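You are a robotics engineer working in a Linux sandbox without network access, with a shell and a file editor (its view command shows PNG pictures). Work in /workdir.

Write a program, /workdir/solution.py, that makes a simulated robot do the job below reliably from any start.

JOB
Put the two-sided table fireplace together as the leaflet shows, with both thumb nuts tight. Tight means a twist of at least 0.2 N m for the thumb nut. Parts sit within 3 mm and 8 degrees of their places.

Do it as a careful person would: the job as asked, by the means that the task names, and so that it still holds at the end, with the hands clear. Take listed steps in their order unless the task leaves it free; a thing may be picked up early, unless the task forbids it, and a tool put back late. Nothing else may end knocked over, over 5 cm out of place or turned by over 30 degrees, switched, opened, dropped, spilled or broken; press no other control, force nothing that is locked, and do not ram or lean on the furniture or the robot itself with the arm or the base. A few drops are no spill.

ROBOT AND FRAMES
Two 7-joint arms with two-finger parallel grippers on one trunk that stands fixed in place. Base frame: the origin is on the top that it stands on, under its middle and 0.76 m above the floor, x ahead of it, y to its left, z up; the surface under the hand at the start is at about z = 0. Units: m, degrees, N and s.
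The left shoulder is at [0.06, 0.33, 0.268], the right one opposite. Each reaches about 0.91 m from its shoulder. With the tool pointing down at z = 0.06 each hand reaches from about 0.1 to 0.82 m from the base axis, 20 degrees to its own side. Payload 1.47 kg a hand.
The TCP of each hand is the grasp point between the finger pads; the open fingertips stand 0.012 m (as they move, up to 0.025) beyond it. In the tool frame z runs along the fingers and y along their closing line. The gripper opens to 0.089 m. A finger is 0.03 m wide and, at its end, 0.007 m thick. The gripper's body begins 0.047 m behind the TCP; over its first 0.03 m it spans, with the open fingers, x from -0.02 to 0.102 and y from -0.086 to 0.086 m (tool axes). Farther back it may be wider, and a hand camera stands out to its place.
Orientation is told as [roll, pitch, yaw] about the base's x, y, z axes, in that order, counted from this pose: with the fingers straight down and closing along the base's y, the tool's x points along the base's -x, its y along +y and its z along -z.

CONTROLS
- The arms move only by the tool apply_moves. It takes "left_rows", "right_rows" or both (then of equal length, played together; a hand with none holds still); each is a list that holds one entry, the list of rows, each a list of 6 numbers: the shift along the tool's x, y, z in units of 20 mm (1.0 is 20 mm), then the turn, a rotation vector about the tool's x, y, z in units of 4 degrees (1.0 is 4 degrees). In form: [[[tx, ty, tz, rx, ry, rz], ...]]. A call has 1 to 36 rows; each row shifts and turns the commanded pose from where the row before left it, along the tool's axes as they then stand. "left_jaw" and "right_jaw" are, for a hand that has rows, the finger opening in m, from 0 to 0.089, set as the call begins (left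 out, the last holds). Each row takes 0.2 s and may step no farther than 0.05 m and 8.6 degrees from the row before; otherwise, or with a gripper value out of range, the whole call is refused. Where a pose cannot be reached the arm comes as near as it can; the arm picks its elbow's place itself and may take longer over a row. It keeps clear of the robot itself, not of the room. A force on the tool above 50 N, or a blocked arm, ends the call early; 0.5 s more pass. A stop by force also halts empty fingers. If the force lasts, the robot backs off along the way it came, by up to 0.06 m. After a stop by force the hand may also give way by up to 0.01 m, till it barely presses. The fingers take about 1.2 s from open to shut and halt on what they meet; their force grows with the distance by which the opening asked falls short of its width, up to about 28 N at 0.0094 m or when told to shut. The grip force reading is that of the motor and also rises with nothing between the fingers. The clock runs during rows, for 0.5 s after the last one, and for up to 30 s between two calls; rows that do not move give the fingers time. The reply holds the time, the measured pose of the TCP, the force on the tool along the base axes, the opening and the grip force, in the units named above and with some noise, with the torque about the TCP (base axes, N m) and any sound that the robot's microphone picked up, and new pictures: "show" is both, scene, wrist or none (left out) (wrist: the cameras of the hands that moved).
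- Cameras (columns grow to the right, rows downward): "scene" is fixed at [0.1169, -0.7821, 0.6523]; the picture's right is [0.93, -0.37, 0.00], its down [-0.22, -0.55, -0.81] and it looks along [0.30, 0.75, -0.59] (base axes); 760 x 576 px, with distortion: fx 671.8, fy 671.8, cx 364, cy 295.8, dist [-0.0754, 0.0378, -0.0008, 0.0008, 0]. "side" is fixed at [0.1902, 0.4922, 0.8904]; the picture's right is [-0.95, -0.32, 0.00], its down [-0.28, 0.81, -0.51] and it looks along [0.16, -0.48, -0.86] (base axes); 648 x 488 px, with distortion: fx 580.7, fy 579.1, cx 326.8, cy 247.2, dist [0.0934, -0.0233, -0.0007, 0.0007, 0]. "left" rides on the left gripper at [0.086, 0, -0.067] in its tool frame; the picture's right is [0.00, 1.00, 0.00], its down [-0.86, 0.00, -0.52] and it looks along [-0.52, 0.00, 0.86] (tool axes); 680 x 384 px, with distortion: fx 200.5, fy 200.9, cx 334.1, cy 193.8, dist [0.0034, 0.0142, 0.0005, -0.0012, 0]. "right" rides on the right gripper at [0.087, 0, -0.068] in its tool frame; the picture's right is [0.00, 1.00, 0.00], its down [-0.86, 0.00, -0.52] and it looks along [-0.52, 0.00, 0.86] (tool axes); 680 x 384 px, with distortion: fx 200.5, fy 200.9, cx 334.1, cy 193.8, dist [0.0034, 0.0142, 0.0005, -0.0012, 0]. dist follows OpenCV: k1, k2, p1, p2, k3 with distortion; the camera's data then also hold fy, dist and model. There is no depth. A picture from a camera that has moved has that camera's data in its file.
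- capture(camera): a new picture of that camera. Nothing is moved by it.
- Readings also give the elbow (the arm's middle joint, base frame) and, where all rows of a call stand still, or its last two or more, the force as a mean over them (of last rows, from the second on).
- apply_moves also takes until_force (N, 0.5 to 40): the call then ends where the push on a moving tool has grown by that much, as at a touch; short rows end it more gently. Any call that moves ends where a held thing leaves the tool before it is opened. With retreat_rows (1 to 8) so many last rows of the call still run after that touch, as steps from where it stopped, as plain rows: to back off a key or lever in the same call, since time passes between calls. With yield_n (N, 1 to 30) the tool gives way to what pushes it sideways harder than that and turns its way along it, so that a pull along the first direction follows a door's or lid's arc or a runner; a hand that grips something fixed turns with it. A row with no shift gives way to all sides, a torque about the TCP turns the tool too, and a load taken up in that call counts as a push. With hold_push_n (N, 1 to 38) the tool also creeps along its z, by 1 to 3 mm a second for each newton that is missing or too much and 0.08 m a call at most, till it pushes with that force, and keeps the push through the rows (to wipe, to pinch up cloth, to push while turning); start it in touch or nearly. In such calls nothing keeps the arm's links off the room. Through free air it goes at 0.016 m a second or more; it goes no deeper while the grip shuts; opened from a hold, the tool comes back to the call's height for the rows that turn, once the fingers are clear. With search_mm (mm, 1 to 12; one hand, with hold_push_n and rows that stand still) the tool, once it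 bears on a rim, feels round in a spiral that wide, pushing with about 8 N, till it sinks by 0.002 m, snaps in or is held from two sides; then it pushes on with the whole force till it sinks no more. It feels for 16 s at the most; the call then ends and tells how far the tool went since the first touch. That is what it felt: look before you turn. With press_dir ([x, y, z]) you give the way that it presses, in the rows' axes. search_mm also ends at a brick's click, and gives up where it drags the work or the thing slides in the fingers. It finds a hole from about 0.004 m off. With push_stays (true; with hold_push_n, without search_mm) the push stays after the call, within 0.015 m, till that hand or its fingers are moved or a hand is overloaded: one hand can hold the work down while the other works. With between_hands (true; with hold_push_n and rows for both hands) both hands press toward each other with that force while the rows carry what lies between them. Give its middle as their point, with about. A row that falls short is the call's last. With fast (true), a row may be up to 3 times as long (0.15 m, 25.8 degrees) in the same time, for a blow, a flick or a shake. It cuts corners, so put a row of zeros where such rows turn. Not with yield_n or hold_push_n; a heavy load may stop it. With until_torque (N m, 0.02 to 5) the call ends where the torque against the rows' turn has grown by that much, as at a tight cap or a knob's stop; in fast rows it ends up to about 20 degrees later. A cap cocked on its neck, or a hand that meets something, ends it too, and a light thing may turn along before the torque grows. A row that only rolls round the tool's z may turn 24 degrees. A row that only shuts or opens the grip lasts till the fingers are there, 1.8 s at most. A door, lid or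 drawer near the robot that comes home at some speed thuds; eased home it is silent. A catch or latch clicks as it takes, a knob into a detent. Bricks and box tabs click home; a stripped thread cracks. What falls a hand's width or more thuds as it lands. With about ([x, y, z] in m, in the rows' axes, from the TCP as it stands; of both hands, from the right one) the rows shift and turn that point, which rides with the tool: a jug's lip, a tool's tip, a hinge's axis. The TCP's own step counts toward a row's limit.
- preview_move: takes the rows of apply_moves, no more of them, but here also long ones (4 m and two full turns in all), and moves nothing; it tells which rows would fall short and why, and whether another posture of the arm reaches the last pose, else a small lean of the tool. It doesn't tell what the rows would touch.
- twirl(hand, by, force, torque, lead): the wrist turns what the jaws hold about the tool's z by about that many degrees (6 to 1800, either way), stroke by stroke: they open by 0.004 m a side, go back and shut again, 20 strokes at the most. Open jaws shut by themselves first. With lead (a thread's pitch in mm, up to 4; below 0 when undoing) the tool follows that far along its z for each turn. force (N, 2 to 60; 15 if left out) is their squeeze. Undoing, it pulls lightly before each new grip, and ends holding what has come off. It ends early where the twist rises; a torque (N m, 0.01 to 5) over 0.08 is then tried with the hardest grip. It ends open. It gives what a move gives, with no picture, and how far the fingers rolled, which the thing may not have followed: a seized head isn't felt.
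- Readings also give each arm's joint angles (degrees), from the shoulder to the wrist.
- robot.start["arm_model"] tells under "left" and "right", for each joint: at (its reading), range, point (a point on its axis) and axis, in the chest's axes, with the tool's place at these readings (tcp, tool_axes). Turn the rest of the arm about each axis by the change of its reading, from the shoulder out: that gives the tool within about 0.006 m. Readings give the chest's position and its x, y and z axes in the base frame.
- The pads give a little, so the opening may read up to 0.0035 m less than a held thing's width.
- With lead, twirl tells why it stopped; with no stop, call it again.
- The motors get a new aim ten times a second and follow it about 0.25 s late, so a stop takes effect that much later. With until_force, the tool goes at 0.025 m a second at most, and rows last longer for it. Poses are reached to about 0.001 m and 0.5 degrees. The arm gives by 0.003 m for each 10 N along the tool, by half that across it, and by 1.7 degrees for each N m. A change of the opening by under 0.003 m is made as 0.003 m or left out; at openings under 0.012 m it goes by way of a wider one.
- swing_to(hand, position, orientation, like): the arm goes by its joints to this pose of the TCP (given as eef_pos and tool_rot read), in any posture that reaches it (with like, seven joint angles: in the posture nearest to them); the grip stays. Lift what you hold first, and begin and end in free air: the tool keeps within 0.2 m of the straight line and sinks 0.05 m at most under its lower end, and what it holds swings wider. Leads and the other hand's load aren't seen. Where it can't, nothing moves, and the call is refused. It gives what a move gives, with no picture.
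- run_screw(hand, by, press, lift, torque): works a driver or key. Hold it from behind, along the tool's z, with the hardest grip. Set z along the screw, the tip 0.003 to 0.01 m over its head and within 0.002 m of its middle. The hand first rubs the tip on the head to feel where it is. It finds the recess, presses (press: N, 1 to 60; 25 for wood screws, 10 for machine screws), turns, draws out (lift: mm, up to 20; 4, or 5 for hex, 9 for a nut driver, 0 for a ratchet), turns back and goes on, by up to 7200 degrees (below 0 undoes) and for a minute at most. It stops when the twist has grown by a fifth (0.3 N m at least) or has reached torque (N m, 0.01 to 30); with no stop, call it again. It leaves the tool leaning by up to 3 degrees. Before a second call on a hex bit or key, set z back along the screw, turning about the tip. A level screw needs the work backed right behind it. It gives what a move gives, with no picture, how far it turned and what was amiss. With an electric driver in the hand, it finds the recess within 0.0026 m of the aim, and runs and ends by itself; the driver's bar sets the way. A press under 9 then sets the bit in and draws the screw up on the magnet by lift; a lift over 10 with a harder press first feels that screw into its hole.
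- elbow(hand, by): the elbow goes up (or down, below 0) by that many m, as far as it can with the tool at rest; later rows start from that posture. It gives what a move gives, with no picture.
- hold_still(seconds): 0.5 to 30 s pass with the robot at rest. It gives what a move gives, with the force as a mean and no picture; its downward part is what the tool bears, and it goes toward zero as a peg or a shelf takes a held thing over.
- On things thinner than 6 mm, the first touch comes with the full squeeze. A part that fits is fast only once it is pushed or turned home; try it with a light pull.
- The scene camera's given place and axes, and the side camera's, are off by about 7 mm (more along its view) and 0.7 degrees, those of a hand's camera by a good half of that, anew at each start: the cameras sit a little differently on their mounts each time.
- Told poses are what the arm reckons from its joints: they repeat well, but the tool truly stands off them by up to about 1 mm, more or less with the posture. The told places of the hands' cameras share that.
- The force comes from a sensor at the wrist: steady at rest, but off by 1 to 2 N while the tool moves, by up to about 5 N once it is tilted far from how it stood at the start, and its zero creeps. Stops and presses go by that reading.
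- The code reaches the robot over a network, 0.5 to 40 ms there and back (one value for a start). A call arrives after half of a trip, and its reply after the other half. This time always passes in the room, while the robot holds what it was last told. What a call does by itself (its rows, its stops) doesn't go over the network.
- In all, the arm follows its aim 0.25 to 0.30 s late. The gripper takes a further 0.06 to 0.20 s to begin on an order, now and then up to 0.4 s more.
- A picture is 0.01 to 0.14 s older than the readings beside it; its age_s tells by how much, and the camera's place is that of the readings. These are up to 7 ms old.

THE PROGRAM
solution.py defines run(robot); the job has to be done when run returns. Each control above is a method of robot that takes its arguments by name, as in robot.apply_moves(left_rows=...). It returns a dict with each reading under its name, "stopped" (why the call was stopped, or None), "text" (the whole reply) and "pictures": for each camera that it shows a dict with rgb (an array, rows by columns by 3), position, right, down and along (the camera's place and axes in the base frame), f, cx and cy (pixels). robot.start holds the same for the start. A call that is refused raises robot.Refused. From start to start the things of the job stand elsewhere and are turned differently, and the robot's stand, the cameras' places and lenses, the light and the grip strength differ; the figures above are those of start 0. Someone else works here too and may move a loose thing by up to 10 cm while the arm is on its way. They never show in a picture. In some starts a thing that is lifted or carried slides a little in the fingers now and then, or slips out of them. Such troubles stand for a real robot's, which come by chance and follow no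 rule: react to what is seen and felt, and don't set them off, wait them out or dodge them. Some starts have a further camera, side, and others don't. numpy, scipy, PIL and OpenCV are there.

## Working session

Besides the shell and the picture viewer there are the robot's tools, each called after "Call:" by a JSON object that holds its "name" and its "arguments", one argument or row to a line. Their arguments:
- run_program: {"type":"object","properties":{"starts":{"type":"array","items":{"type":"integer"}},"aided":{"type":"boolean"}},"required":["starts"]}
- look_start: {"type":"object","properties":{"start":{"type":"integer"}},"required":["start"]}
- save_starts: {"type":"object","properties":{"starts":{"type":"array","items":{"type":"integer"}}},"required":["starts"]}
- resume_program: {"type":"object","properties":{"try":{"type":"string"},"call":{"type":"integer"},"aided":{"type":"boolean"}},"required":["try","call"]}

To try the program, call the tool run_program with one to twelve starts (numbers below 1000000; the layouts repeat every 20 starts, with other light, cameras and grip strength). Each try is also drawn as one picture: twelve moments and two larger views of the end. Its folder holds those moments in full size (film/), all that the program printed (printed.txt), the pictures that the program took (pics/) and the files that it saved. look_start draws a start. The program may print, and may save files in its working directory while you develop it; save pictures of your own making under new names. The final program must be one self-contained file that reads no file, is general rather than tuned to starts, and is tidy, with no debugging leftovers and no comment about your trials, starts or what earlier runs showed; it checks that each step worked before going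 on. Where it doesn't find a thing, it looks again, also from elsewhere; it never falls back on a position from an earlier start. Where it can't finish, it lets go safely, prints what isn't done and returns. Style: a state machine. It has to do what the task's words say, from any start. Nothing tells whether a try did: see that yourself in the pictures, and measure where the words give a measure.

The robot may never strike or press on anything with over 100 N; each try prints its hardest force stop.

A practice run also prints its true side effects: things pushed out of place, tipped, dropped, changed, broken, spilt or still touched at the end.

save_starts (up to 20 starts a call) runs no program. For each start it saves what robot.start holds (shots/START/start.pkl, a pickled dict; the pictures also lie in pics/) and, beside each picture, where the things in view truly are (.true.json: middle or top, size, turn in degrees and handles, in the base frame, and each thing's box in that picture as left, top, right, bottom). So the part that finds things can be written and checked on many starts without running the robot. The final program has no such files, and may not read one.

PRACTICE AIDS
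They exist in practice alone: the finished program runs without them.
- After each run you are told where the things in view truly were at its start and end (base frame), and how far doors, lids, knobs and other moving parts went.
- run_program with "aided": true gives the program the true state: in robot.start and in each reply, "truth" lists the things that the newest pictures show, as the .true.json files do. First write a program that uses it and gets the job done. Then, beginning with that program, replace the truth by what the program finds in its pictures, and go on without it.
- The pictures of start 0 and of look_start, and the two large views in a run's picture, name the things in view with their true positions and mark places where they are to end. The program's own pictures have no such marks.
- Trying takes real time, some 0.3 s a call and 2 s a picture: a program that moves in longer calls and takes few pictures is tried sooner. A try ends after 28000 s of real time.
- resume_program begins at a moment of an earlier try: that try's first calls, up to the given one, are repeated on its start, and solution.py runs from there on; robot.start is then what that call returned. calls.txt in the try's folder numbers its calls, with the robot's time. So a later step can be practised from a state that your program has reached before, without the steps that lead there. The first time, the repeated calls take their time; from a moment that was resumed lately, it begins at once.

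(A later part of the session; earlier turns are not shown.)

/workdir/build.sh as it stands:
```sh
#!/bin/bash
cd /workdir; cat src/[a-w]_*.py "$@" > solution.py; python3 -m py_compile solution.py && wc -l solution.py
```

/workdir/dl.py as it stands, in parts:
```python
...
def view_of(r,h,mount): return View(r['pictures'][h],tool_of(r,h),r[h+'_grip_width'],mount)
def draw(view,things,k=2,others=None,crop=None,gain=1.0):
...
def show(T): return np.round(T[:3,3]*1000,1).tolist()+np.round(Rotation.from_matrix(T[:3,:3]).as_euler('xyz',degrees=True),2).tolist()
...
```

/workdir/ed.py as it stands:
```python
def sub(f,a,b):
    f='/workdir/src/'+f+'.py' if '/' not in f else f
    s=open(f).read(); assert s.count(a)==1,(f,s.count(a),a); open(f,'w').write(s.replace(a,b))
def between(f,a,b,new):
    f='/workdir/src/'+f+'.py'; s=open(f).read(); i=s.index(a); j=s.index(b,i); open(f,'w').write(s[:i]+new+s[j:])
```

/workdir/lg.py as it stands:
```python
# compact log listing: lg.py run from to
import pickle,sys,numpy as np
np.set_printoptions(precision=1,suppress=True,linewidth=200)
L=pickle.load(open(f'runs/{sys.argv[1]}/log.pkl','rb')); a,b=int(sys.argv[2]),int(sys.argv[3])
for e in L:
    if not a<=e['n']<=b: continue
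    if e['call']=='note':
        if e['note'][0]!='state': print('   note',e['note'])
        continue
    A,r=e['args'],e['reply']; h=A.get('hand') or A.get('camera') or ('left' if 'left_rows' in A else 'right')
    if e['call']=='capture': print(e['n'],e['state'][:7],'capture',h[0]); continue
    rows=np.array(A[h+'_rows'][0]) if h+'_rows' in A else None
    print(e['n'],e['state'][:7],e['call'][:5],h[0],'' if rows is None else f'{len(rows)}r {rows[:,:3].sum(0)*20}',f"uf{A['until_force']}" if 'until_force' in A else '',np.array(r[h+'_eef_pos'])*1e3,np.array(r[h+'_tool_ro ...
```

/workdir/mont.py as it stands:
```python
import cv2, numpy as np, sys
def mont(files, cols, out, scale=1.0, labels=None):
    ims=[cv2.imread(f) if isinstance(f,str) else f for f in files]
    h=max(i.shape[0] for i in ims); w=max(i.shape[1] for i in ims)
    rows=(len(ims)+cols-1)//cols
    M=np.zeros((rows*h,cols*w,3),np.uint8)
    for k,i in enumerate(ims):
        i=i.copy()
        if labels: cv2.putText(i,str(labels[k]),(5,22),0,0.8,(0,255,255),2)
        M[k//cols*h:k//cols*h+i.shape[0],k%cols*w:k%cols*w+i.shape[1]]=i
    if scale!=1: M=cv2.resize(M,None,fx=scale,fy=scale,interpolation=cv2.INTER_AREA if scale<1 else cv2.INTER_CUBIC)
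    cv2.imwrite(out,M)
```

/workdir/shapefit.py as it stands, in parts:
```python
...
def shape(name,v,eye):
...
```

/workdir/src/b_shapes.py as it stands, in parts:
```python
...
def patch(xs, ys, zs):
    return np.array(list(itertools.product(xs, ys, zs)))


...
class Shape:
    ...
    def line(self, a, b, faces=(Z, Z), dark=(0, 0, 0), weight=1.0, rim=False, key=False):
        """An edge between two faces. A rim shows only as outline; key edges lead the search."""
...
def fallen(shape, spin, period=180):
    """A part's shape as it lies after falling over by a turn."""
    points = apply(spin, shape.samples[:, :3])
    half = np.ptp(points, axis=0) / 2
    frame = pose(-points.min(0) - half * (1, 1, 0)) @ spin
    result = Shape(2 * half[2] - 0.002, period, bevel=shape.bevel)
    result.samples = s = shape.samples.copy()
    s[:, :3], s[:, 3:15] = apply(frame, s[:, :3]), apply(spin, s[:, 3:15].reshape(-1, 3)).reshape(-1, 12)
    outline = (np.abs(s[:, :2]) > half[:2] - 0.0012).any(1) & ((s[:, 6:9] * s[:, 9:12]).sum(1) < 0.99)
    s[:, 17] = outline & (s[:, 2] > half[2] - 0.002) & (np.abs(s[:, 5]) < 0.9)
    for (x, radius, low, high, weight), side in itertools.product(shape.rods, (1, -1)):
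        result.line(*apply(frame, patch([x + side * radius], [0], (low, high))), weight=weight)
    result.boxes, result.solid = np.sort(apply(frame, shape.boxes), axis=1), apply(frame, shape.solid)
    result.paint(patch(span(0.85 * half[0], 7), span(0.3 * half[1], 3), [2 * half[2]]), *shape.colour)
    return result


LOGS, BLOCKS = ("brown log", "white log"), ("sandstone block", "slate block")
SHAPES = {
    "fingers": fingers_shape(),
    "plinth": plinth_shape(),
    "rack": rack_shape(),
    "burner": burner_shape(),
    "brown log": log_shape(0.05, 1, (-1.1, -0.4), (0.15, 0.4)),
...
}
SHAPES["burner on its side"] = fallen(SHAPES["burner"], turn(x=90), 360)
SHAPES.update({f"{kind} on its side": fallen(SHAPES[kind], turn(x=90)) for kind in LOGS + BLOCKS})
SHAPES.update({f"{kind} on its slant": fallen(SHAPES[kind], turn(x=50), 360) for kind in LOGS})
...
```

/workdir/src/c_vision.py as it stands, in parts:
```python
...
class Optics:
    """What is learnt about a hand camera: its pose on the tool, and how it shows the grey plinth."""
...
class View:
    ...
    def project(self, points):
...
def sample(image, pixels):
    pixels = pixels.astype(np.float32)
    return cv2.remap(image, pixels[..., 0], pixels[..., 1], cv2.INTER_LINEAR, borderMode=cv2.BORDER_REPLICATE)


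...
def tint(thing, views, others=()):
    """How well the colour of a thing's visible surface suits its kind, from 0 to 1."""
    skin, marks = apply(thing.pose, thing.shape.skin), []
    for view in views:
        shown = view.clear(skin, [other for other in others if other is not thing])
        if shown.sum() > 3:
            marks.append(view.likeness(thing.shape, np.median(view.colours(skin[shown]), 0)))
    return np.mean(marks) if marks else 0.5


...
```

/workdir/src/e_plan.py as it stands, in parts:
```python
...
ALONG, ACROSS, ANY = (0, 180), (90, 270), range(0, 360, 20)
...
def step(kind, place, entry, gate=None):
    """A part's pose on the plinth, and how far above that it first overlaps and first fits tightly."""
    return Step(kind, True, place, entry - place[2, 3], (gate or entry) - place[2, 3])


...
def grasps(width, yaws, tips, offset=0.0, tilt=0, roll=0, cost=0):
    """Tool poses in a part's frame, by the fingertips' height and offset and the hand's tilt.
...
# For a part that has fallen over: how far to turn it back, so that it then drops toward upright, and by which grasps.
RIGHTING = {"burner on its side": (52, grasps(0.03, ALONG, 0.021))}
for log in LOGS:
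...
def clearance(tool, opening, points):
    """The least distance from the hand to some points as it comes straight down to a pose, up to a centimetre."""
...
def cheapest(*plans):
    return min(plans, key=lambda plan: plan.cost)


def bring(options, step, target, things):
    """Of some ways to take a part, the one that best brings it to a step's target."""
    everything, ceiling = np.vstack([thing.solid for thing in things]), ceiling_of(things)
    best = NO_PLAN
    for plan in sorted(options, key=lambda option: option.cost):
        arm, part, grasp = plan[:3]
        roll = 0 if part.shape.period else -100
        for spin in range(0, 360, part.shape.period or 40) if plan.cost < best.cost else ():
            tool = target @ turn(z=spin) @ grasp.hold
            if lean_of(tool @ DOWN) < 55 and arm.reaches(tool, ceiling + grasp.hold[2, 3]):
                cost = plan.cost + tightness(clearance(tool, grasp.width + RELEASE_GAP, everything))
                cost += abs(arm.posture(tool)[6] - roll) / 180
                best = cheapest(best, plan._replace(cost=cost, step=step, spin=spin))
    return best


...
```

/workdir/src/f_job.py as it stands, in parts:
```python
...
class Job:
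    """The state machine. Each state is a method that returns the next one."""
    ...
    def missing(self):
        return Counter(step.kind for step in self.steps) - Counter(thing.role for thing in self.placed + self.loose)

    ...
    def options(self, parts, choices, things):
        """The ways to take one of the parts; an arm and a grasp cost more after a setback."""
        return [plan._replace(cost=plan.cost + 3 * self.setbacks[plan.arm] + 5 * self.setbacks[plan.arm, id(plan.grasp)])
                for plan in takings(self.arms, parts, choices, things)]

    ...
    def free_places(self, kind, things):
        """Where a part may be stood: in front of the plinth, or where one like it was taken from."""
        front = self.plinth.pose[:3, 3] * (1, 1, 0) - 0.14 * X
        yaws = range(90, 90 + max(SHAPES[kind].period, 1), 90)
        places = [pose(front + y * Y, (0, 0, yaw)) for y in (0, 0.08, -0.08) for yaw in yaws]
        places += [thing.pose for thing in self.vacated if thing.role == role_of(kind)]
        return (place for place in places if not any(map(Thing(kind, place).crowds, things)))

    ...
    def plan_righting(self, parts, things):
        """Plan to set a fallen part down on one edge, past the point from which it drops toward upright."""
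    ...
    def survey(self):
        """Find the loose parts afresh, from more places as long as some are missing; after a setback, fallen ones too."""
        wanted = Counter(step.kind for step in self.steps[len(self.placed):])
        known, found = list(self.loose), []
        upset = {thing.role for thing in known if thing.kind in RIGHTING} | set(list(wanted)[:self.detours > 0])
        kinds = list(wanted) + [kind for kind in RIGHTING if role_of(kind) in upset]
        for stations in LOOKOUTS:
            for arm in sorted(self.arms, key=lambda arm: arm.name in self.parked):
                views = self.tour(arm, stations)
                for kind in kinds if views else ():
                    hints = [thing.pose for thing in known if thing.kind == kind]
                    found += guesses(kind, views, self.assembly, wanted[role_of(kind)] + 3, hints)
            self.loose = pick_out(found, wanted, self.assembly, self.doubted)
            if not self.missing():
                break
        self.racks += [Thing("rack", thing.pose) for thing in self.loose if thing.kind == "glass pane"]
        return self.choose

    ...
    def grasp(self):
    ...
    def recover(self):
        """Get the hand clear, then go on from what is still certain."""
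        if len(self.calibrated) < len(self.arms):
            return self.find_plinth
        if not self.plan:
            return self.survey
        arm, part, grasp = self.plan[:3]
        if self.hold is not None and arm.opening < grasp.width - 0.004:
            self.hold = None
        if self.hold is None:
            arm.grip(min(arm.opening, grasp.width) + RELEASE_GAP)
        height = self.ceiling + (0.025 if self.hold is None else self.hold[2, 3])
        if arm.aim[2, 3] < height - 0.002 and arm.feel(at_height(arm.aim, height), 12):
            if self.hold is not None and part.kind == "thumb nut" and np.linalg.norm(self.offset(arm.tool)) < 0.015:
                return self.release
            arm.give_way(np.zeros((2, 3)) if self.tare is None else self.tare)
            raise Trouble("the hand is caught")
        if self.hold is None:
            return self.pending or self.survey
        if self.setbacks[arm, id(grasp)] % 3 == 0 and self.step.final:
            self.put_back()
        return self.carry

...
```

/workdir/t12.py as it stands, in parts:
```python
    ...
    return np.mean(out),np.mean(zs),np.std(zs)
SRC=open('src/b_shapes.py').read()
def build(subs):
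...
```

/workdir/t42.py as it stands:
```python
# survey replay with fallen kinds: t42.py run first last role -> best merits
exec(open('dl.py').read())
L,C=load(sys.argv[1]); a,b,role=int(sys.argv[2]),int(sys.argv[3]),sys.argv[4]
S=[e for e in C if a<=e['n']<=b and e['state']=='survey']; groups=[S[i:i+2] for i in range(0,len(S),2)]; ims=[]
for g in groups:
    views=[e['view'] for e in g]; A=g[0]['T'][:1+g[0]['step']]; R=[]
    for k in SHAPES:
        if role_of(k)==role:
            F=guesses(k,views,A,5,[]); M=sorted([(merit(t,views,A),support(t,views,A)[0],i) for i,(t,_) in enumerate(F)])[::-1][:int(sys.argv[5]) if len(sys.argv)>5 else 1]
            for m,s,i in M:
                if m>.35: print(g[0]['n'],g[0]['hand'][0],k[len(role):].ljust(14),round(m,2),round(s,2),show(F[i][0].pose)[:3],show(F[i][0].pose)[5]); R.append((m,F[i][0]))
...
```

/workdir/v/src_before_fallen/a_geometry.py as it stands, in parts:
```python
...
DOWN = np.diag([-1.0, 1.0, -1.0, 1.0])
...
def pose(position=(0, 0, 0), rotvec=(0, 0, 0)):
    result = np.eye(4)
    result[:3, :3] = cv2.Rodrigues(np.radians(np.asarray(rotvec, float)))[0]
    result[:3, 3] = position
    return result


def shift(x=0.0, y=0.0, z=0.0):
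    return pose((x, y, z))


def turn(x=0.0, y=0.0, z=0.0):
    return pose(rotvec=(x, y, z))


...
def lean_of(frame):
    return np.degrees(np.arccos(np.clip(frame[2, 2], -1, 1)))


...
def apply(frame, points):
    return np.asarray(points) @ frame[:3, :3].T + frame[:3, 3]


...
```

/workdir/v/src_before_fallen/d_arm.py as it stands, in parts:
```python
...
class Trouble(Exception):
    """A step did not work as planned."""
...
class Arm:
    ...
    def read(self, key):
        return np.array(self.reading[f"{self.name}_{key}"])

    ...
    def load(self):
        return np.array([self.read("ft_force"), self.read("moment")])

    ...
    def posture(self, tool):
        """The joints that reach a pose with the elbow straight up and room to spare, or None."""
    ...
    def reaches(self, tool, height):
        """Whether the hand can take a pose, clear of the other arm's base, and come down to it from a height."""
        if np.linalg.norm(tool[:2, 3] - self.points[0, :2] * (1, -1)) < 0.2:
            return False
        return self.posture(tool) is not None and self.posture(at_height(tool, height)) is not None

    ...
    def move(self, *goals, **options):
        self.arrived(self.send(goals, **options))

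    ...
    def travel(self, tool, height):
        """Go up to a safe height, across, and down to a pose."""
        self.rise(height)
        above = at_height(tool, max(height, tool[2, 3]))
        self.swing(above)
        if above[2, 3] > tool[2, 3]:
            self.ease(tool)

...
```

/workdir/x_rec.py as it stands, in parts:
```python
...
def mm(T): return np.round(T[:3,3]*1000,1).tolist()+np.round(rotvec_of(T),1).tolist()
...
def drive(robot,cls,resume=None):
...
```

```bash
cd /workdir && python3 - <<'E'
import re
s=open('t42.py').read()
s=s.replace("if R: t=max(R,key=lambda r:r[0])[1]; ims+=[draw(v,[t],4,A,crop=400,gain=1.2) for v in views]","if R: t=max(R,key=lambda r:r[0])[1]; ims+=[cv2.resize(draw(v,[t],4,A,crop=360,gain=1.2),(360,360)) for v in views]")
s=s.replace("if ims: cv2.imwrite('v/m.png',np.hstack(ims[:4]))","ims=(ims+[np.zeros((360,360,3),'u1')]*8)[:8]\ncv2.imwrite('v/m.png',np.vstack([np.hstack(ims[:4]),np.hstack(ims[4:])]))")
open('t42.py','w').write(s)
E
time python3 t42.py 016_start1 120 160 "white log"
```

```text
124 r  on its side   0.48 0.48 [528.8, -233.7, 2.5] 91.64
124 r  on its slant  0.42 0.42 [599.3, -226.8, 5.0] 92.13
131 l  on its slant  0.36 0.36 [434.5, 81.4, 0.7] -0.6
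137 l  on its side   0.6 0.6 [191.4, -203.7, 4.4] 39.32
137 l  on its slant  0.55 0.78 [318.9, -67.4, 5.0] -90.15
144 r                0.4 0.4 [186.9, -207.6, 6.0] 39.19
144 r  on its side   0.53 0.53 [191.6, -205.6, 4.2] 37.98
144 r  on its slant  0.58 0.82 [318.6, -48.2, 5.0] -89.77
150 r                0.37 0.37 [321.6, -316.0, 4.8] 158.55
150 r  on its side   0.57 0.57 [425.9, -348.2, 6.0] 0.49
150 r  on its slant  0.46 0.46 [325.4, 267.6, 5.4] 178.97
157 l  on its slant  0.48 0.69 [426.8, -118.3, 5.1] -90.15
real	1m11.801s
user	1m8.978s
sys	0m2.824s
```

View /workdir/v/m.png

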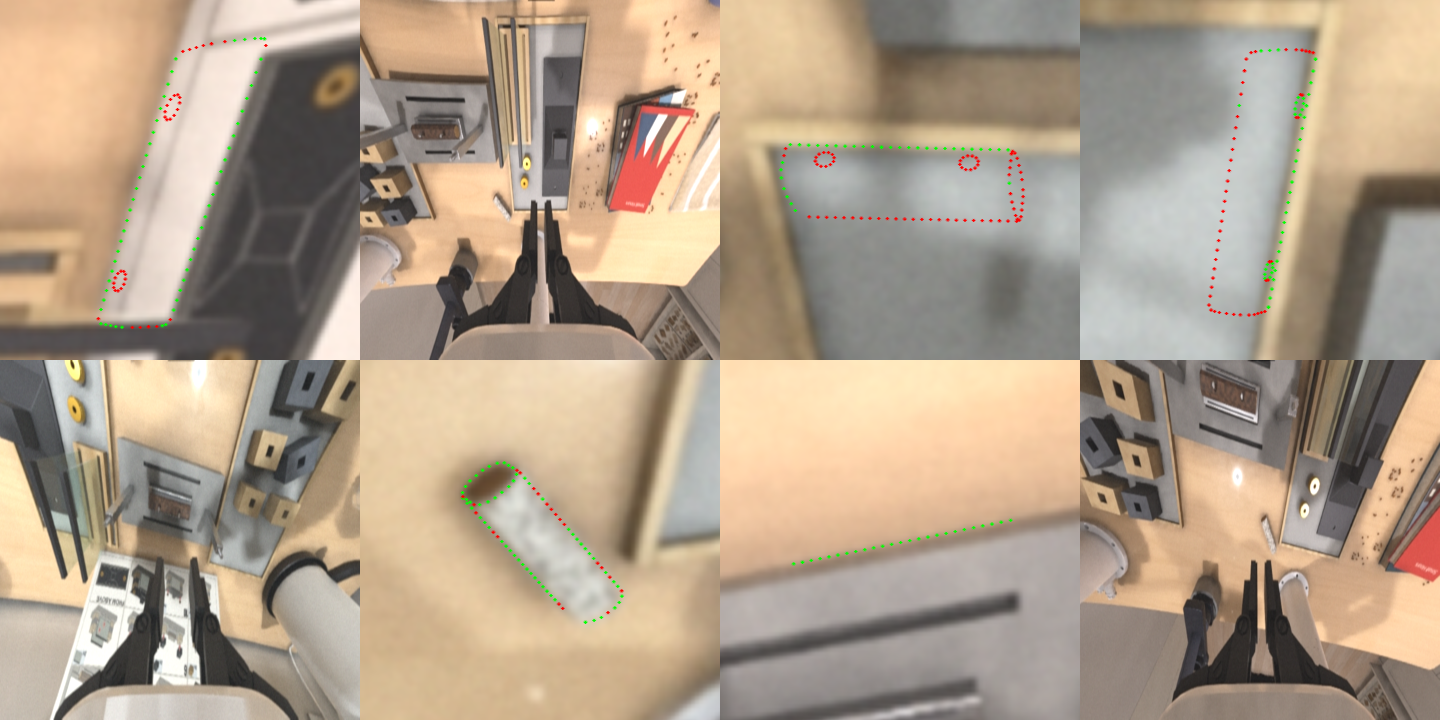

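```bash
cd /workdir && python3 - <<'E'
import json,glob
for s in (0,3,7):
    names={}
    for f in glob.glob(f'/workdir/shots/{s}/pics/*.true.json'):
        for t in json.load(open(f))['things']: names.setdefault(t['name'],(f.split('/')[-1][:9],t))
    print(s,[(k,v) for k,v in names.items() if 'leaf' in k], list(names))
E
cat t36.py | head -20
```

```text
0 [] ['burner', 'brown log', 'white log', 'sandstone block', 'slate block', 'glass pane', 'fireplace hood', 'thumb nut', 'kettle lid', 'fireplace plinth']
3 [] ['burner', 'brown log', 'white log', 'sandstone block', 'slate block', 'glass pane', 'fireplace hood', 'thumb nut', 'kettle lid', 'fireplace parts tray']
7 [] ['burner', 'brown log', 'white log', 'sandstone block', 'slate block', 'glass pane', 'fireplace hood', 'thumb nut', 'kettle lid', 'fireplace plinth']
exec(open('dl.py').read())
from collections import defaultdict
D=pickle.load(open('v/ins.pkl','rb')); ST=leaflet()
def views_of(d):
    V=[]
    for p,t,o,m,g in d['views']: op=Optics(); op.mount,op.grey=m,g; V.append(View(p,t,o,op))
    return V
def measured(d):
    H=d['hold0']; dx=(inv(d['part']@d['nominal'])@d['grasp'])[:3,3]*(1,0,0)
    return H@pose(dx)
def err(d,H):
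    st=ST[d['step']]; place=d['plinth']@st.place
    p=(d['final']@inv(H))[:3,3]-place[:3,3]; ax=unit(d['final'][:3,0]*(1,1,0))
    return np.array([p@ax,p@np.cross(Z,ax),p[2]])*1e3
def fitted(slack,bias=0):
    def f(d):
        H=measured(d)
        for v in d['V']:
            s=Thing(d['kind'],v.tool@inv(H)); P=s.pose; ax=np.abs(H[:3,:3]); sl=np.kron(np.eye(2),ax)@slack
            nudge(s,v,(),ax[:2,:2]@(.004,.0005),.002); fit(s,[v],(),sl,prior=v.tool@inv(measured(d))); H=inv(s.pose)@v.tool
```

```bash
cd /workdir
python3 - <<'E'
exec(open('ed.py').read())
sub('c_vision',"return np.mean(marks) if marks else 0.5","return np.mean(marks) if marks else 0.0")
sub('f_job',"""            if not self.missing():
                break""","""            if not self.missing() and not any(thing.kind in RIGHTING for thing in self.loose):
                break""")
E
cat > t43.py <<'E'
# leaflet across layouts, rectified from the scene camera
exec(open('dl.py').read())
P=pickle.load(open('v/plinths.pkl','rb')); ims=[]
print(type(P), (list(P.items())[0] if isinstance(P,dict) else P[0]))
E
python3 t43.py
```

```text
<class 'dict'> (0, array([[ 0.  ,  1.  ,  0.  ,  0.42],
       [-1.  ,  0.  ,  0.  , -0.04],
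       [ 0.  ,  0.  ,  1.  ,  0.  ],
       [ 0.  ,  0.  ,  0.  ,  1.  ]]))
```

```bash
cd /workdir && cat > t43.py <<'E'
# leaflet across layouts, rectified from the start pictures
exec(open('dl.py').read())
P=pickle.load(open('v/plinths.pkl','rb')); ims=[]
for s in range(20):
    S=pickle.load(open(f'shots/{s}/start.pkl','rb')); best=None
    c=P[s][:3,3]
    u,v=np.meshgrid(np.linspace(.13,-.13,286),np.linspace(.34,-.0,374))
    pts=np.stack([c[0]+.137+v*np.cos(np.radians(55)),c[1]+u,v*np.sin(np.radians(55))],-1)
    for h in ('left','right'):
        view=view_of(S,h,Optics()); px=view.project(pts); ok=((px>0)&(px<view.size)).all(-1).mean()
        if best is None or ok>best[0]: best=(ok,sample(view.rgb,px))
    p=S['pictures']['scene']; l=(pts-p['position'])@np.array([p['right'],p['down'],p['along']]).T
    x,y=l[...,0]/l[...,2],l[...,1]/l[...,2]; r=x*x+y*y; k=p['dist']; sc=1+k[0]*r+k[1]*r*r
    im=sample(p['rgb'].astype('f4'),np.stack([x*sc*p['f']+p['cx'],y*sc*p['fy']+p['cy']],-1))
    ims.append(np.clip(im[:,:,::-1],0,255).astype('u1'))
cv2.imwrite('v/m.png',np.vstack([np.hstack(ims[i:i+6]) for i in (0,6,12)]))
E
python3 t43.py
```

```text
(no output)
```

View /workdir/v/m.png

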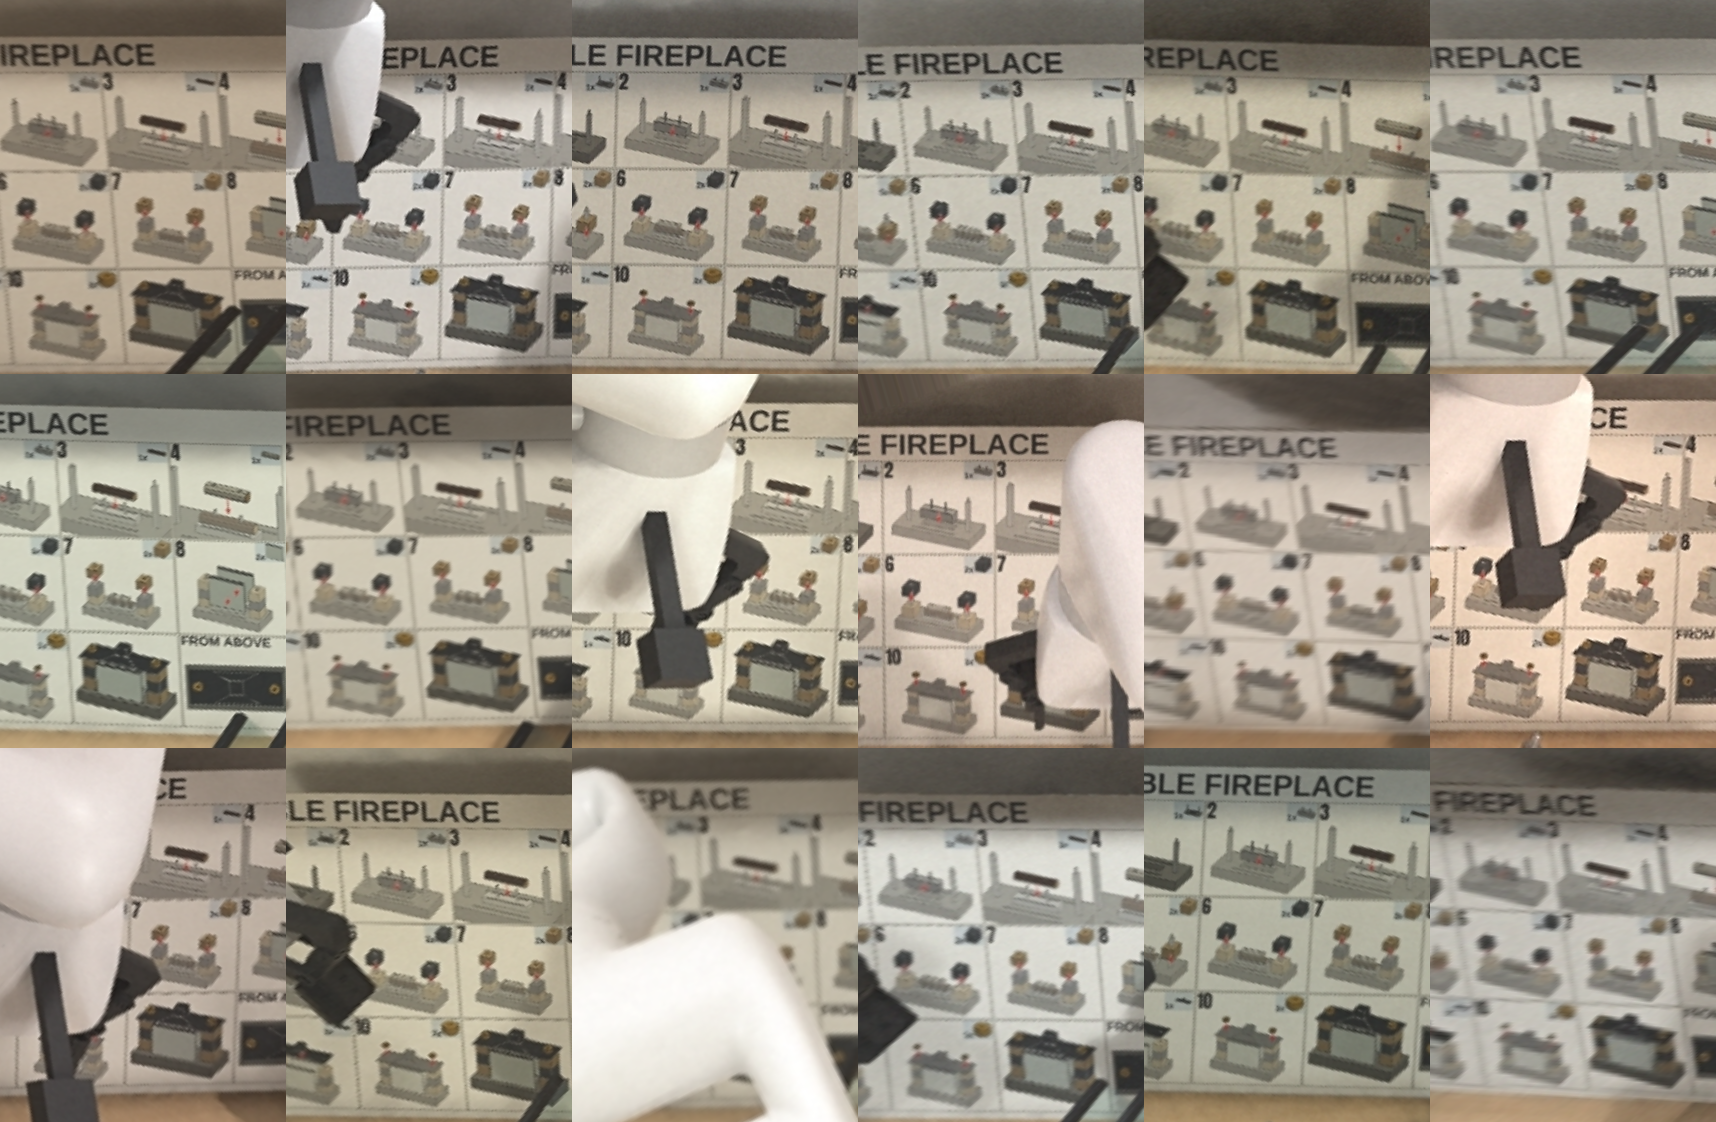

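```bash
cd /workdir && python3 - <<'E'
import pickle
for r in ('019_start19','019_start24','019_start27'):
    print(r,sorted(pickle.load(open(f'/workdir/runs/{r}/snaps.pkl','rb'))))
E
cat > x_tip.py <<'E'
class Tipper(Job):
    todo=TODO
    def carry(self):
        i=len(self.placed); arm,part=self.plan[:2]
        if self.step.final and i in self.todo:
            spin,h=self.todo.pop(i); half=part.shape.boxes[0,1,2]/2
            others=[t for t in self.things if t is not part]; height=self.ceiling+0.06; C=[]
            for place in self.free_places(part.kind,others):
                for sgn in (1,-1):
                    for yaw in (0,180,30,-30,150,210):
                        tool=shift(z=h)@place@turn(z=yaw)@pose(rotvec=np.array(spin)*sgn)@shift(z=-half)@self.hold
                        if arm.reaches(tool,height) and clearance(tool,0.07,np.vstack([t.solid for t in others]))>0.008:
                            C.append((np.abs(arm.posture(tool)[[4,5]]-(0,70)).sum(),len(C),tool))
            if C:
                tool=min(C)[2]; arm.move(shift(z=0.02)@arm.aim,step=0.005); arm.travel(tool,height); arm.move(arm.aim,jaw=self.plan.grasp.width+0.02,still=5)
                arm.move(arm.aim@shift(z=-0.05)); self.hold=None
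                raise Trouble(f'TIPPED {part.kind}')
            print('cannot tip',i)
        return Job.carry(self)
    def choose(self):
        if len(self.placed)>=STOP: self.plan=None; return self.finish
        s=Job.choose(self); p=self.plan
        if p and not p.step.final: print('   plan',p.arm.name,p.part.kind,mm(p.part.pose),round(p.cost,1))
        return s
def run(robot): drive(robot,Tipper,resume=RESUME)
E
cat > x_cfg.py <<'E'
TODO={0:((62,0,0),0.035),1:((70,0,0),0.03),2:((45,0,0),0.025),3:((0,62,0),0.04),4:((62,0,0),0.045)}
STOP=5
RESUME=('019_start19',0)
E
```

```text
019_start19 [38, 71, 101, 132, 164, 194, 226, 258, 290, 314, 344, 384, 445, 473, 513, 537, 581]
019_start24 [38, 72, 101, 132, 160, 195, 227, 257, 289, 321, 345, 372, 415, 456, 508, 536, 572, 596, 636]
019_start27 [38, 70, 92, 121, 153, 191, 224, 256, 286, 316, 340, 370, 411, 447, 475, 514, 542, 578]
```

```bash
cd /workdir && sed -i "s/('019_start19',0)/('019_start19',38)/" x_cfg.py && ./build.sh x_rec.py x_cfg.py x_tip.py && sed -n 36,40p runs/019_start19/calls.txt | cut -c1-150
```

```text
1755 solution.py
36 97.1 s swing_to
37 98.1 s hold_still
38 98.2 s capture
39 130.8 s swing_to
40 131.8 s hold_still
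```

Call:
{"name": "resume_program", "arguments": {
  "try": "019_start19",
  "call": 38
}}

```text
start 19: the program ran to its end; ended at 827 s after 274 calls; force stops 0; side effects: none; picture: runs/022_start19/film.png
truly, at the start (base frame, m): burner middle [0.408, 0.233, 0.035], turned -88.0 degrees; brown log middle [0.466, 0.233, 0.014], turned -92.0 degrees; white log middle [0.245, -0.22, 0.014], turned 0.0 degrees; sandstone block middle [0.21, 0.281, 0.023], turned -2.0 degrees; sandstone block middle [0.35, 0.185, 0.023], turned -1.0 degrees; slate block middle [0.21, 0.185, 0.023], turned 0.0 degrees; slate block middle [0.28, 0.281, 0.023], turned 1.0 degrees; sandstone block middle [0.35, 0.281, 0.023], turned 2.0 degrees; sandstone block middle [0.28, 0.185, 0.023], turned 3.0 degrees; glass pane middle [0.415, -0.215, 0.066], turned 0.0 degrees; glass pane middle [0.415, -0.257, 0.066], turned 0.0 degrees; fireplace hood middle [0.34, -0.355, 0.029], turned 0.0 degrees; thumb nut middle [0.212, -0.269, 0.013], turned 90.0 degrees; thumb nut middle [0.282, -0.269, 0.013], turned 90.0 degrees; kettle lid middle [0.484, 0.446, 0.215], turned to -0.0 degrees (shut 0.0, open 82.0); leaflet middle [0.605, -0.035, 0.133], turned -90.0 degrees
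truly, at the end (base frame, m): burner middle [0.37, -0.035, 0.05], turned 90.0 degrees; brown log middle [0.37, -0.035, 0.059], turned -90.0 degrees; white log middle [0.369, -0.035, 0.077], turned -90.0 degrees; sandstone block middle [0.21, 0.281, 0.023], turned -2.0 degrees; sandstone block middle [0.23, 0.03, 0.028], turned -3.0 degrees; slate block middle [0.21, 0.185, 0.023], turned 0.0 degrees; slate block middle [0.28, 0.281, 0.023], turned 1.0 degrees; sandstone block middle [0.371, 0.065, 0.054], turned 90.0 degrees; sandstone block middle [0.37, -0.134, 0.054], turned 90.0 degrees; glass pane middle [0.415, -0.215, 0.066], turned 0.0 degrees; glass pane middle [0.415, -0.257, 0.066], turned 0.0 degrees; fireplace hood middle [0.34, -0.355, 0.029], turned 0.0 degrees; thumb nut middle [0.212, -0.269, 0.013], turned 90.0 degrees; thumb nut middle [0.282, -0.269, 0.013], turned 90.0 degrees; kettle lid middle [0.484, 0.446, 0.215], turned to -0.0 degrees (shut 0.0, open 82.0); water jug middle [0.24, 0.52, 0.105], turned 110.0 degrees
truly, parts that move: kettle lid turns from 0 (shut) to 82 (open) degrees: -0 at the start, -0 to -0 on the way, -0 at the end
carry: TIPPED burner
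  [54] step 0
carry: the left arm refused a move: it found no way there; nothing moved
  [134] step 1
carry: the right arm refused a move: it found no way there; nothing moved
  [165] step 2
carry: TIPPED sandstone block
  [200] step 3
carry: the left hand did not get where it was sent (stopped in row 31 (left hand): the arm was blocked; the commanded pose is now the measured one)
  [281] step 4
Not done: place the slate block, place the slate block, place the sandstone block, place the sandstone block, place the glass pane, place the glass pane, place the hood, place the thumb nut, place the thumb nut
```

```bash
cd /workdir && cat > st.py <<'E'
# state sequence: st.py run [from to]
import pickle,sys
L=pickle.load(open(f'runs/{sys.argv[1]}/log.pkl','rb')); a,b=(int(sys.argv[2]),int(sys.argv[3])) if len(sys.argv)>2 else (0,1e9); out=[];last=None
for e in L:
    if e['call']=='note' and e['note'][0]=='state' and a<=e['n']<=b:
        p=e['note'][2]; s=e['note'][1]
        if s=='approach': out.append(f"\n[{e['n']}] {p[0][0]} {p[1]}:")
        else: out.append(s[:6]+(f"@{e['n']}" if s in('recover','survey','choose','lower') else ''))
print(' '.join(out))
E
python3 st.py 022_start19; cat runs/022_start19/printed.txt | head -30; python3 lg.py 022_start19 274 284
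```

```text
choose@38 
[38] l burner: grasp carry recove@54 survey@56 choose@82 
[82] r burner: grasp carry align enter level_ lower@113 releas verify choose@120 
[120] l brown log: grasp carry recove@134 carry align enter lower@144 releas verify choose@151 
[151] r white log: grasp carry recove@165 carry align enter lower@175 releas verify choose@182 
[182] l sandstone block: grasp carry recove@200 survey@202 choose@235 
[235] r sandstone block: grasp carry align enter lower@258 releas verify choose@265 
[265] l sandstone block: grasp carry recove@281 carry align enter lower@299 releas verify choose@308 finish report
carry: TIPPED burner
  [54] step 0
carry: the left arm refused a move: it found no way there; nothing moved
  [134] step 1
carry: the right arm refused a move: it found no way there; nothing moved
  [165] step 2
carry: TIPPED sandstone block
  [200] step 3
carry: the left hand did not get where it was sent (stopped in row 31 (left hand): the arm was blocked; the commanded pose is now the measured one)
  [281] step 4
Not done: place the slate block, place the slate block, place the sandstone block, place the sandstone block, place the glass pane, place the glass pane, place the hood, place the thumb nut, place the thumb nut
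274 approac capture l
275 grasp apply l 1r [0.1 0.3 0. ]  [348.5 307.   73.8] [-0.2 16.8 92.2] F [0.1 1.2 0. ] w 52.4  
276 grasp apply l 12r [-9.7  0.  31.8] uf3 [348.2 307.   39.9] [-0.2 16.8 92.1] F [0.3 1.  0.2] w 52.4  
277 grasp apply l 1r [0. 0. 0.]  [348.2 307.   40. ] [-0.2 16.8 92.1] F [0.4 1.4 0.2] w 40.0  
278 carry apply l 5r [  5.8   0.  -19.1]  [348.3 306.5  60.3] [-0.1 17.1 92.2] F [-0.1  0.8 -1.2] w 40.0 [  19.  -215.   -10.7] 
279 carry apply l 5r [  52.2   -0.  -170.6]  [347.2 307.2 238.2] [ 0.  17.1 92.2] F [-0.3  0.5 -1.6] w 40.0 [  20.2 -215.7  167.2] 
280 carry swing l   [365.9 256.1 240.2] [ -63.     7.9 -102.9] F [ 1.3 -3.1 -1.8] w 40.0 [  34.4 -215.6  187.7] 
281 carry apply l 35r [-25.  160.7  81.7] uf4 [366.4 255.8  88.9] [ -62.9    7.9 -103. ] F [ 1.4 -3.2 -1.7] w 40.0 [  33.8 -215.3   36.4] the arm was blocked; the comma
282 recover apply l 32r [  17.3 -111.2  -56.9] uf12 [366.6 254.3 216.1] [ -62.9    7.9 -103. ] F [ 1.4 -3.2 -1.8] w 40.0 [  33.6 -213.8  163.6] 
283 carry swing l   [283.2  65.7 214.3] [  -0.1   16.7 -179.8] F [ 0.2  0.3 -1.6] w 40.0 [ 60.3  -0.6 143.1] 
284 align hold_ r   [ 292.3 -564.4  419.9] [ -0.1   0.1 -90. ] F [-0.3 -0.1  0.7] w 48.3 [ 59.6  -0.2 144.2] 
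```

View /workdir/runs/022_start19/film.png

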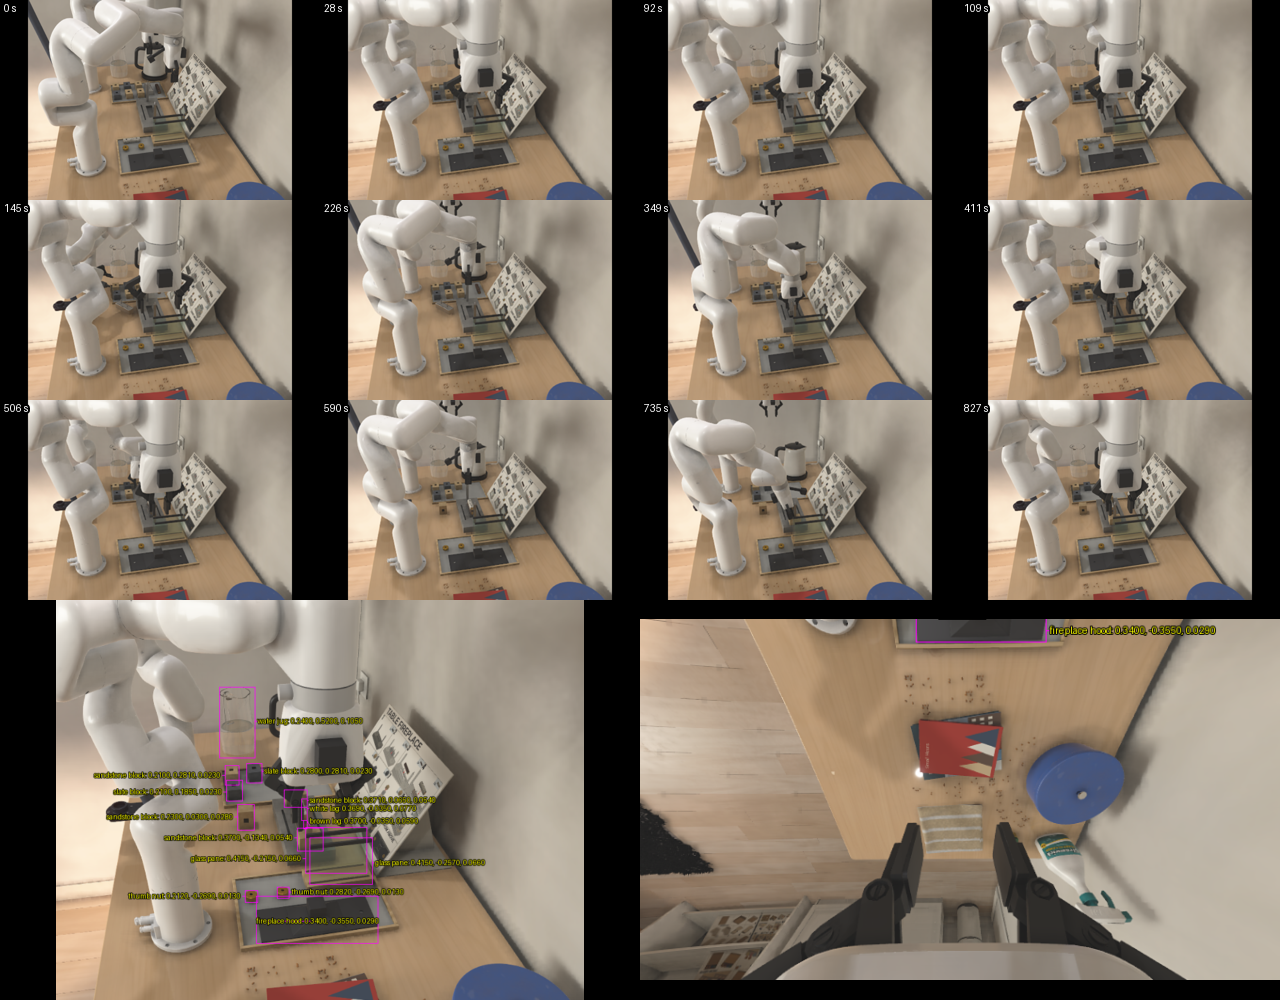

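```bash
cd /workdir && grep -n -i refus runs/022_start19/calls.txt | head; sed -n 132,137p runs/022_start19/calls.txt | cut -c1-200; python3 - <<'E'
exec(open('/workdir/dl.py').read())
S=pickle.load(open('runs/022_start19/snaps.pkl','rb'))
for n in (82,235,308): print(n,[(k[1],show(k[2])[:3],show(k[2])[5]) for k in S[n]['d']['loose'] if 'sand' in k[1] or 'burn' in k[1]])
L=pickle.load(open('runs/022_start19/log.pkl','rb'))
for e in L:
    if e['call']!='note' and e['n'] in (50,51,52,53,54,196,197,198,199,200,280,281):
        r=e['reply']; print(e['n'],e['call'],r['left_eef_pos'],r['left_tool_rot'],r['left_joint angles'],r['left_elbow'])
E
```

```text
132 396.1 s apply_moves
133 398.2 s apply_moves
134 399.8 s apply_moves
135 402.0 s swing_to
136 403.1 s hold_still
137 403.1 s capture
82 [('sandstone block', [349.6, 185.5, 4.4], 89.04), ('sandstone block', [349.2, 281.9, 4.4], 92.2), ('sandstone block', [278.1, 185.9, 4.7], 93.49), ('burner', [238.7, 56.1, -1.7], 128.38), ('sandstone block', [208.2, 280.5, 5.5], 87.88)]
235 [('sandstone block', [349.7, 281.0, 3.8], 92.32), ('sandstone block', [279.7, 184.7, 4.5], 93.38), ('sandstone block', [209.3, 280.7, 3.9], 88.23), ('sandstone block on its end', [229.5, 29.5, -0.3], -3.03)]
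308 [('sandstone block', [209.3, 280.7, 3.9], 88.23), ('sandstone block on its end', [229.5, 29.5, -0.3], -3.03)]
50 apply_moves [0.4057, 0.2583, 0.2411] [0.2, -0.1, 92.1] [12.9, -22.9, -1.1, 137.2, -0.4, 66.0, -75.8] [-0.004, 0.3459, 0.558]
51 swing_to [0.194, 0.0521, 0.24] [-61.6, -0.1, 119.6] [96.1, -6.4, 2.8, 135.3, -43.7, 97.2, 52.0] [0.0551, 0.3111, 0.5649]
52 apply_moves [0.1957, 0.0537, 0.0492] [-62.0, 0.2, 120.1] [34.0, 46.3, 64.0, 134.3, -68.9, 106.8, 88.9] [0.2231, 0.1641, 0.4539]
53 apply_moves [0.1956, 0.0537, 0.0492] [-62.0, 0.2, 120.1] [34.0, 46.3, 64.0, 134.3, -68.9, 106.8, 88.9] [0.222, 0.1642, 0.4539]
54 apply_moves [0.1574, 0.0307, 0.0722] [-61.9, 0.0, 120.0] [35.8, 56.0, 72.4, 127.9, -67.7, 119.1, 92.2] [0.235, 0.1421, 0.419]
196 apply_moves [0.3491, 0.2122, 0.2381] [0.1, 16.8, 89.2] [13.4, -35.4, -2.0, 148.6, 17.1, 64.6, -86.1] [-0.0628, 0.3609, 0.537]
197 swing_to [0.229, 0.042, 0.2398] [-0.2, -44.8, 90.2] [67.9, 8.4, 2.8, 108.3, -14.4, 106.1, -17.6] [0.0931, 0.2411, 0.5502]
198 apply_moves [0.2294, 0.0429, 0.072] [-0.1, -44.8, 90.2] [65.9, 22.7, 3.9, 118.6, -15.6, 82.2, -11.6] [0.123, 0.1809, 0.518]
199 apply_moves [0.2293, 0.0429, 0.072] [-0.1, -44.7, 90.2] [65.9, 22.7, 3.9, 118.6, -15.6, 82.2, -11.6] [0.123, 0.1809, 0.518]
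200 apply_moves [0.2292, 0.0071, 0.1077] [-0.1, -44.7, 90.1] [68.9, 24.1, 2.5, 109.4, -13.8, 89.9, -12.7] [0.1178, 0.173, 0.514]
280 swing_to [0.3659, 0.2561, 0.2402] [-63.0, 7.9, -102.9] [16.3, 23.1, -1.4, 95.8, -1.7, 124.3, 96.6] [0.2169, 0.285, 0.5169]
281 apply_moves [0.3664, 0.2558, 0.0889] [-62.9, 7.9, -103.0] [14.9, 36.3, 0.2, 102.1, -1.9, 104.7, 97.6] [0.2691, 0.2742, 0.4729]
```

```bash
cd /workdir && python3 - <<'E'
exec(open('ed.py').read())
sub('b_shapes','''SHAPES["burner on its side"] = fallen(SHAPES["burner"], turn(x=90), 360)\n''','')
sub('b_shapes','''    for (x, radius, low, high, weight), side in itertools.product(shape.rods, (1, -1)):
        result.line(*apply(frame, patch([x + side * radius], [0], (low, high))), weight=weight)
''','')
sub('e_plan','''RIGHTING = {"burner on its side": (52, grasps(0.03, ALONG, 0.021))}''','RIGHTING = {}')
sub('e_plan','lean_of(tool @ DOWN) < 55','lean_of(tool @ DOWN) < 39')
sub('f_job','if self.setbacks[arm, id(grasp)] % 3 == 0 and self.step.final:','if self.setbacks[arm, id(grasp)] % 3 == 0:')
E
cat > x_tip.py <<'E'
class Tipper(Job):
    todo=TODO
    def carry(self):
        i=len(self.placed); arm,part=self.plan[:2]
        if self.step.final and i in self.todo:
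            spin,h=self.todo.pop(i); half=part.shape.boxes[0,1,2]/2
            others=[t for t in self.things if t is not part]; height=self.ceiling+0.06; C=[]
            for place in self.free_places(part.kind,others):
                for sgn in (1,-1):
                    for yaw in (0,180,30,-30,150,210):
                        tool=shift(z=h)@place@turn(z=yaw)@pose(rotvec=np.array(spin)*sgn)@shift(z=-half)@self.hold
                        if lean_of(tool@DOWN)<47 and arm.reaches(tool,height) and clearance(tool,0.07,np.vstack([t.solid for t in others]))>0.008:
                            C.append((np.abs(arm.posture(tool)[[4,5]]-(0,70)).sum(),len(C),tool))
            if C:
                tool=min(C)[2]; arm.move(shift(z=0.02)@arm.aim,step=0.005); arm.travel(tool,height); arm.move(arm.aim,jaw=self.plan.grasp.width+0.02,still=5)
                arm.move(arm.aim@shift(z=-0.05)); self.hold=None
                raise Trouble(f'TIPPED {part.kind}')
            print('cannot tip',i)
        return Job.carry(self)
    def choose(self):
        if self.first: self.first=False; self.detours=1; return self.survey
        F=[t for t in self.loose if t.kind in RIGHTING]
        if F:
            self.plan=p=self.plan_righting(F,self.things)
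            if p.cost<np.inf:
                print('   right',p.arm.name,p.part.kind,mm(p.part.pose),round(p.cost,1),mm(p.step.place)); return self.approach
            print('no righting plan',F[0].kind,mm(F[0].pose))
        if len(self.placed)>=STOP: self.plan=None; return self.finish
        i=len(self.placed)
        if i in self.todo and self.steps[i].kind in BLOCKS:
            st=self.steps[i]; ch=grasps(0.056,ACROSS,0.016,0,20) if self.todo[i][0][0] else grasps(0.04,ALONG,0.016,0,20)
            O=self.options([t for t in self.loose if t.kind==st.kind],ch,self.things)
            if O: self.plan=cheapest(*O)._replace(step=st); return self.approach
            print('no tip grasp')
        return Job.choose(self)
Tipper.first=FIRST
def run(robot): drive(robot,Tipper,resume=RESUME)
E
cat > x_cfg.py <<'E'
TODO={5:((62,0,0),0.04)}
STOP=6
FIRST=False
RESUME=('022_start19',308)
E
./build.sh x_rec.py x_cfg.py x_tip.py; tail -4 runs/022_start19/calls.txt; sed -n 305,309p runs/022_start19/calls.txt
```

```text
1765 solution.py
307 822.4 s hold_still
308 822.4 s capture
309 823.2 s apply_moves
310 827.5 s swing_to
305 820.0 s apply_moves
306 821.4 s apply_moves
307 822.4 s hold_still
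308 822.4 s capture
309 823.2 s apply_moves
```

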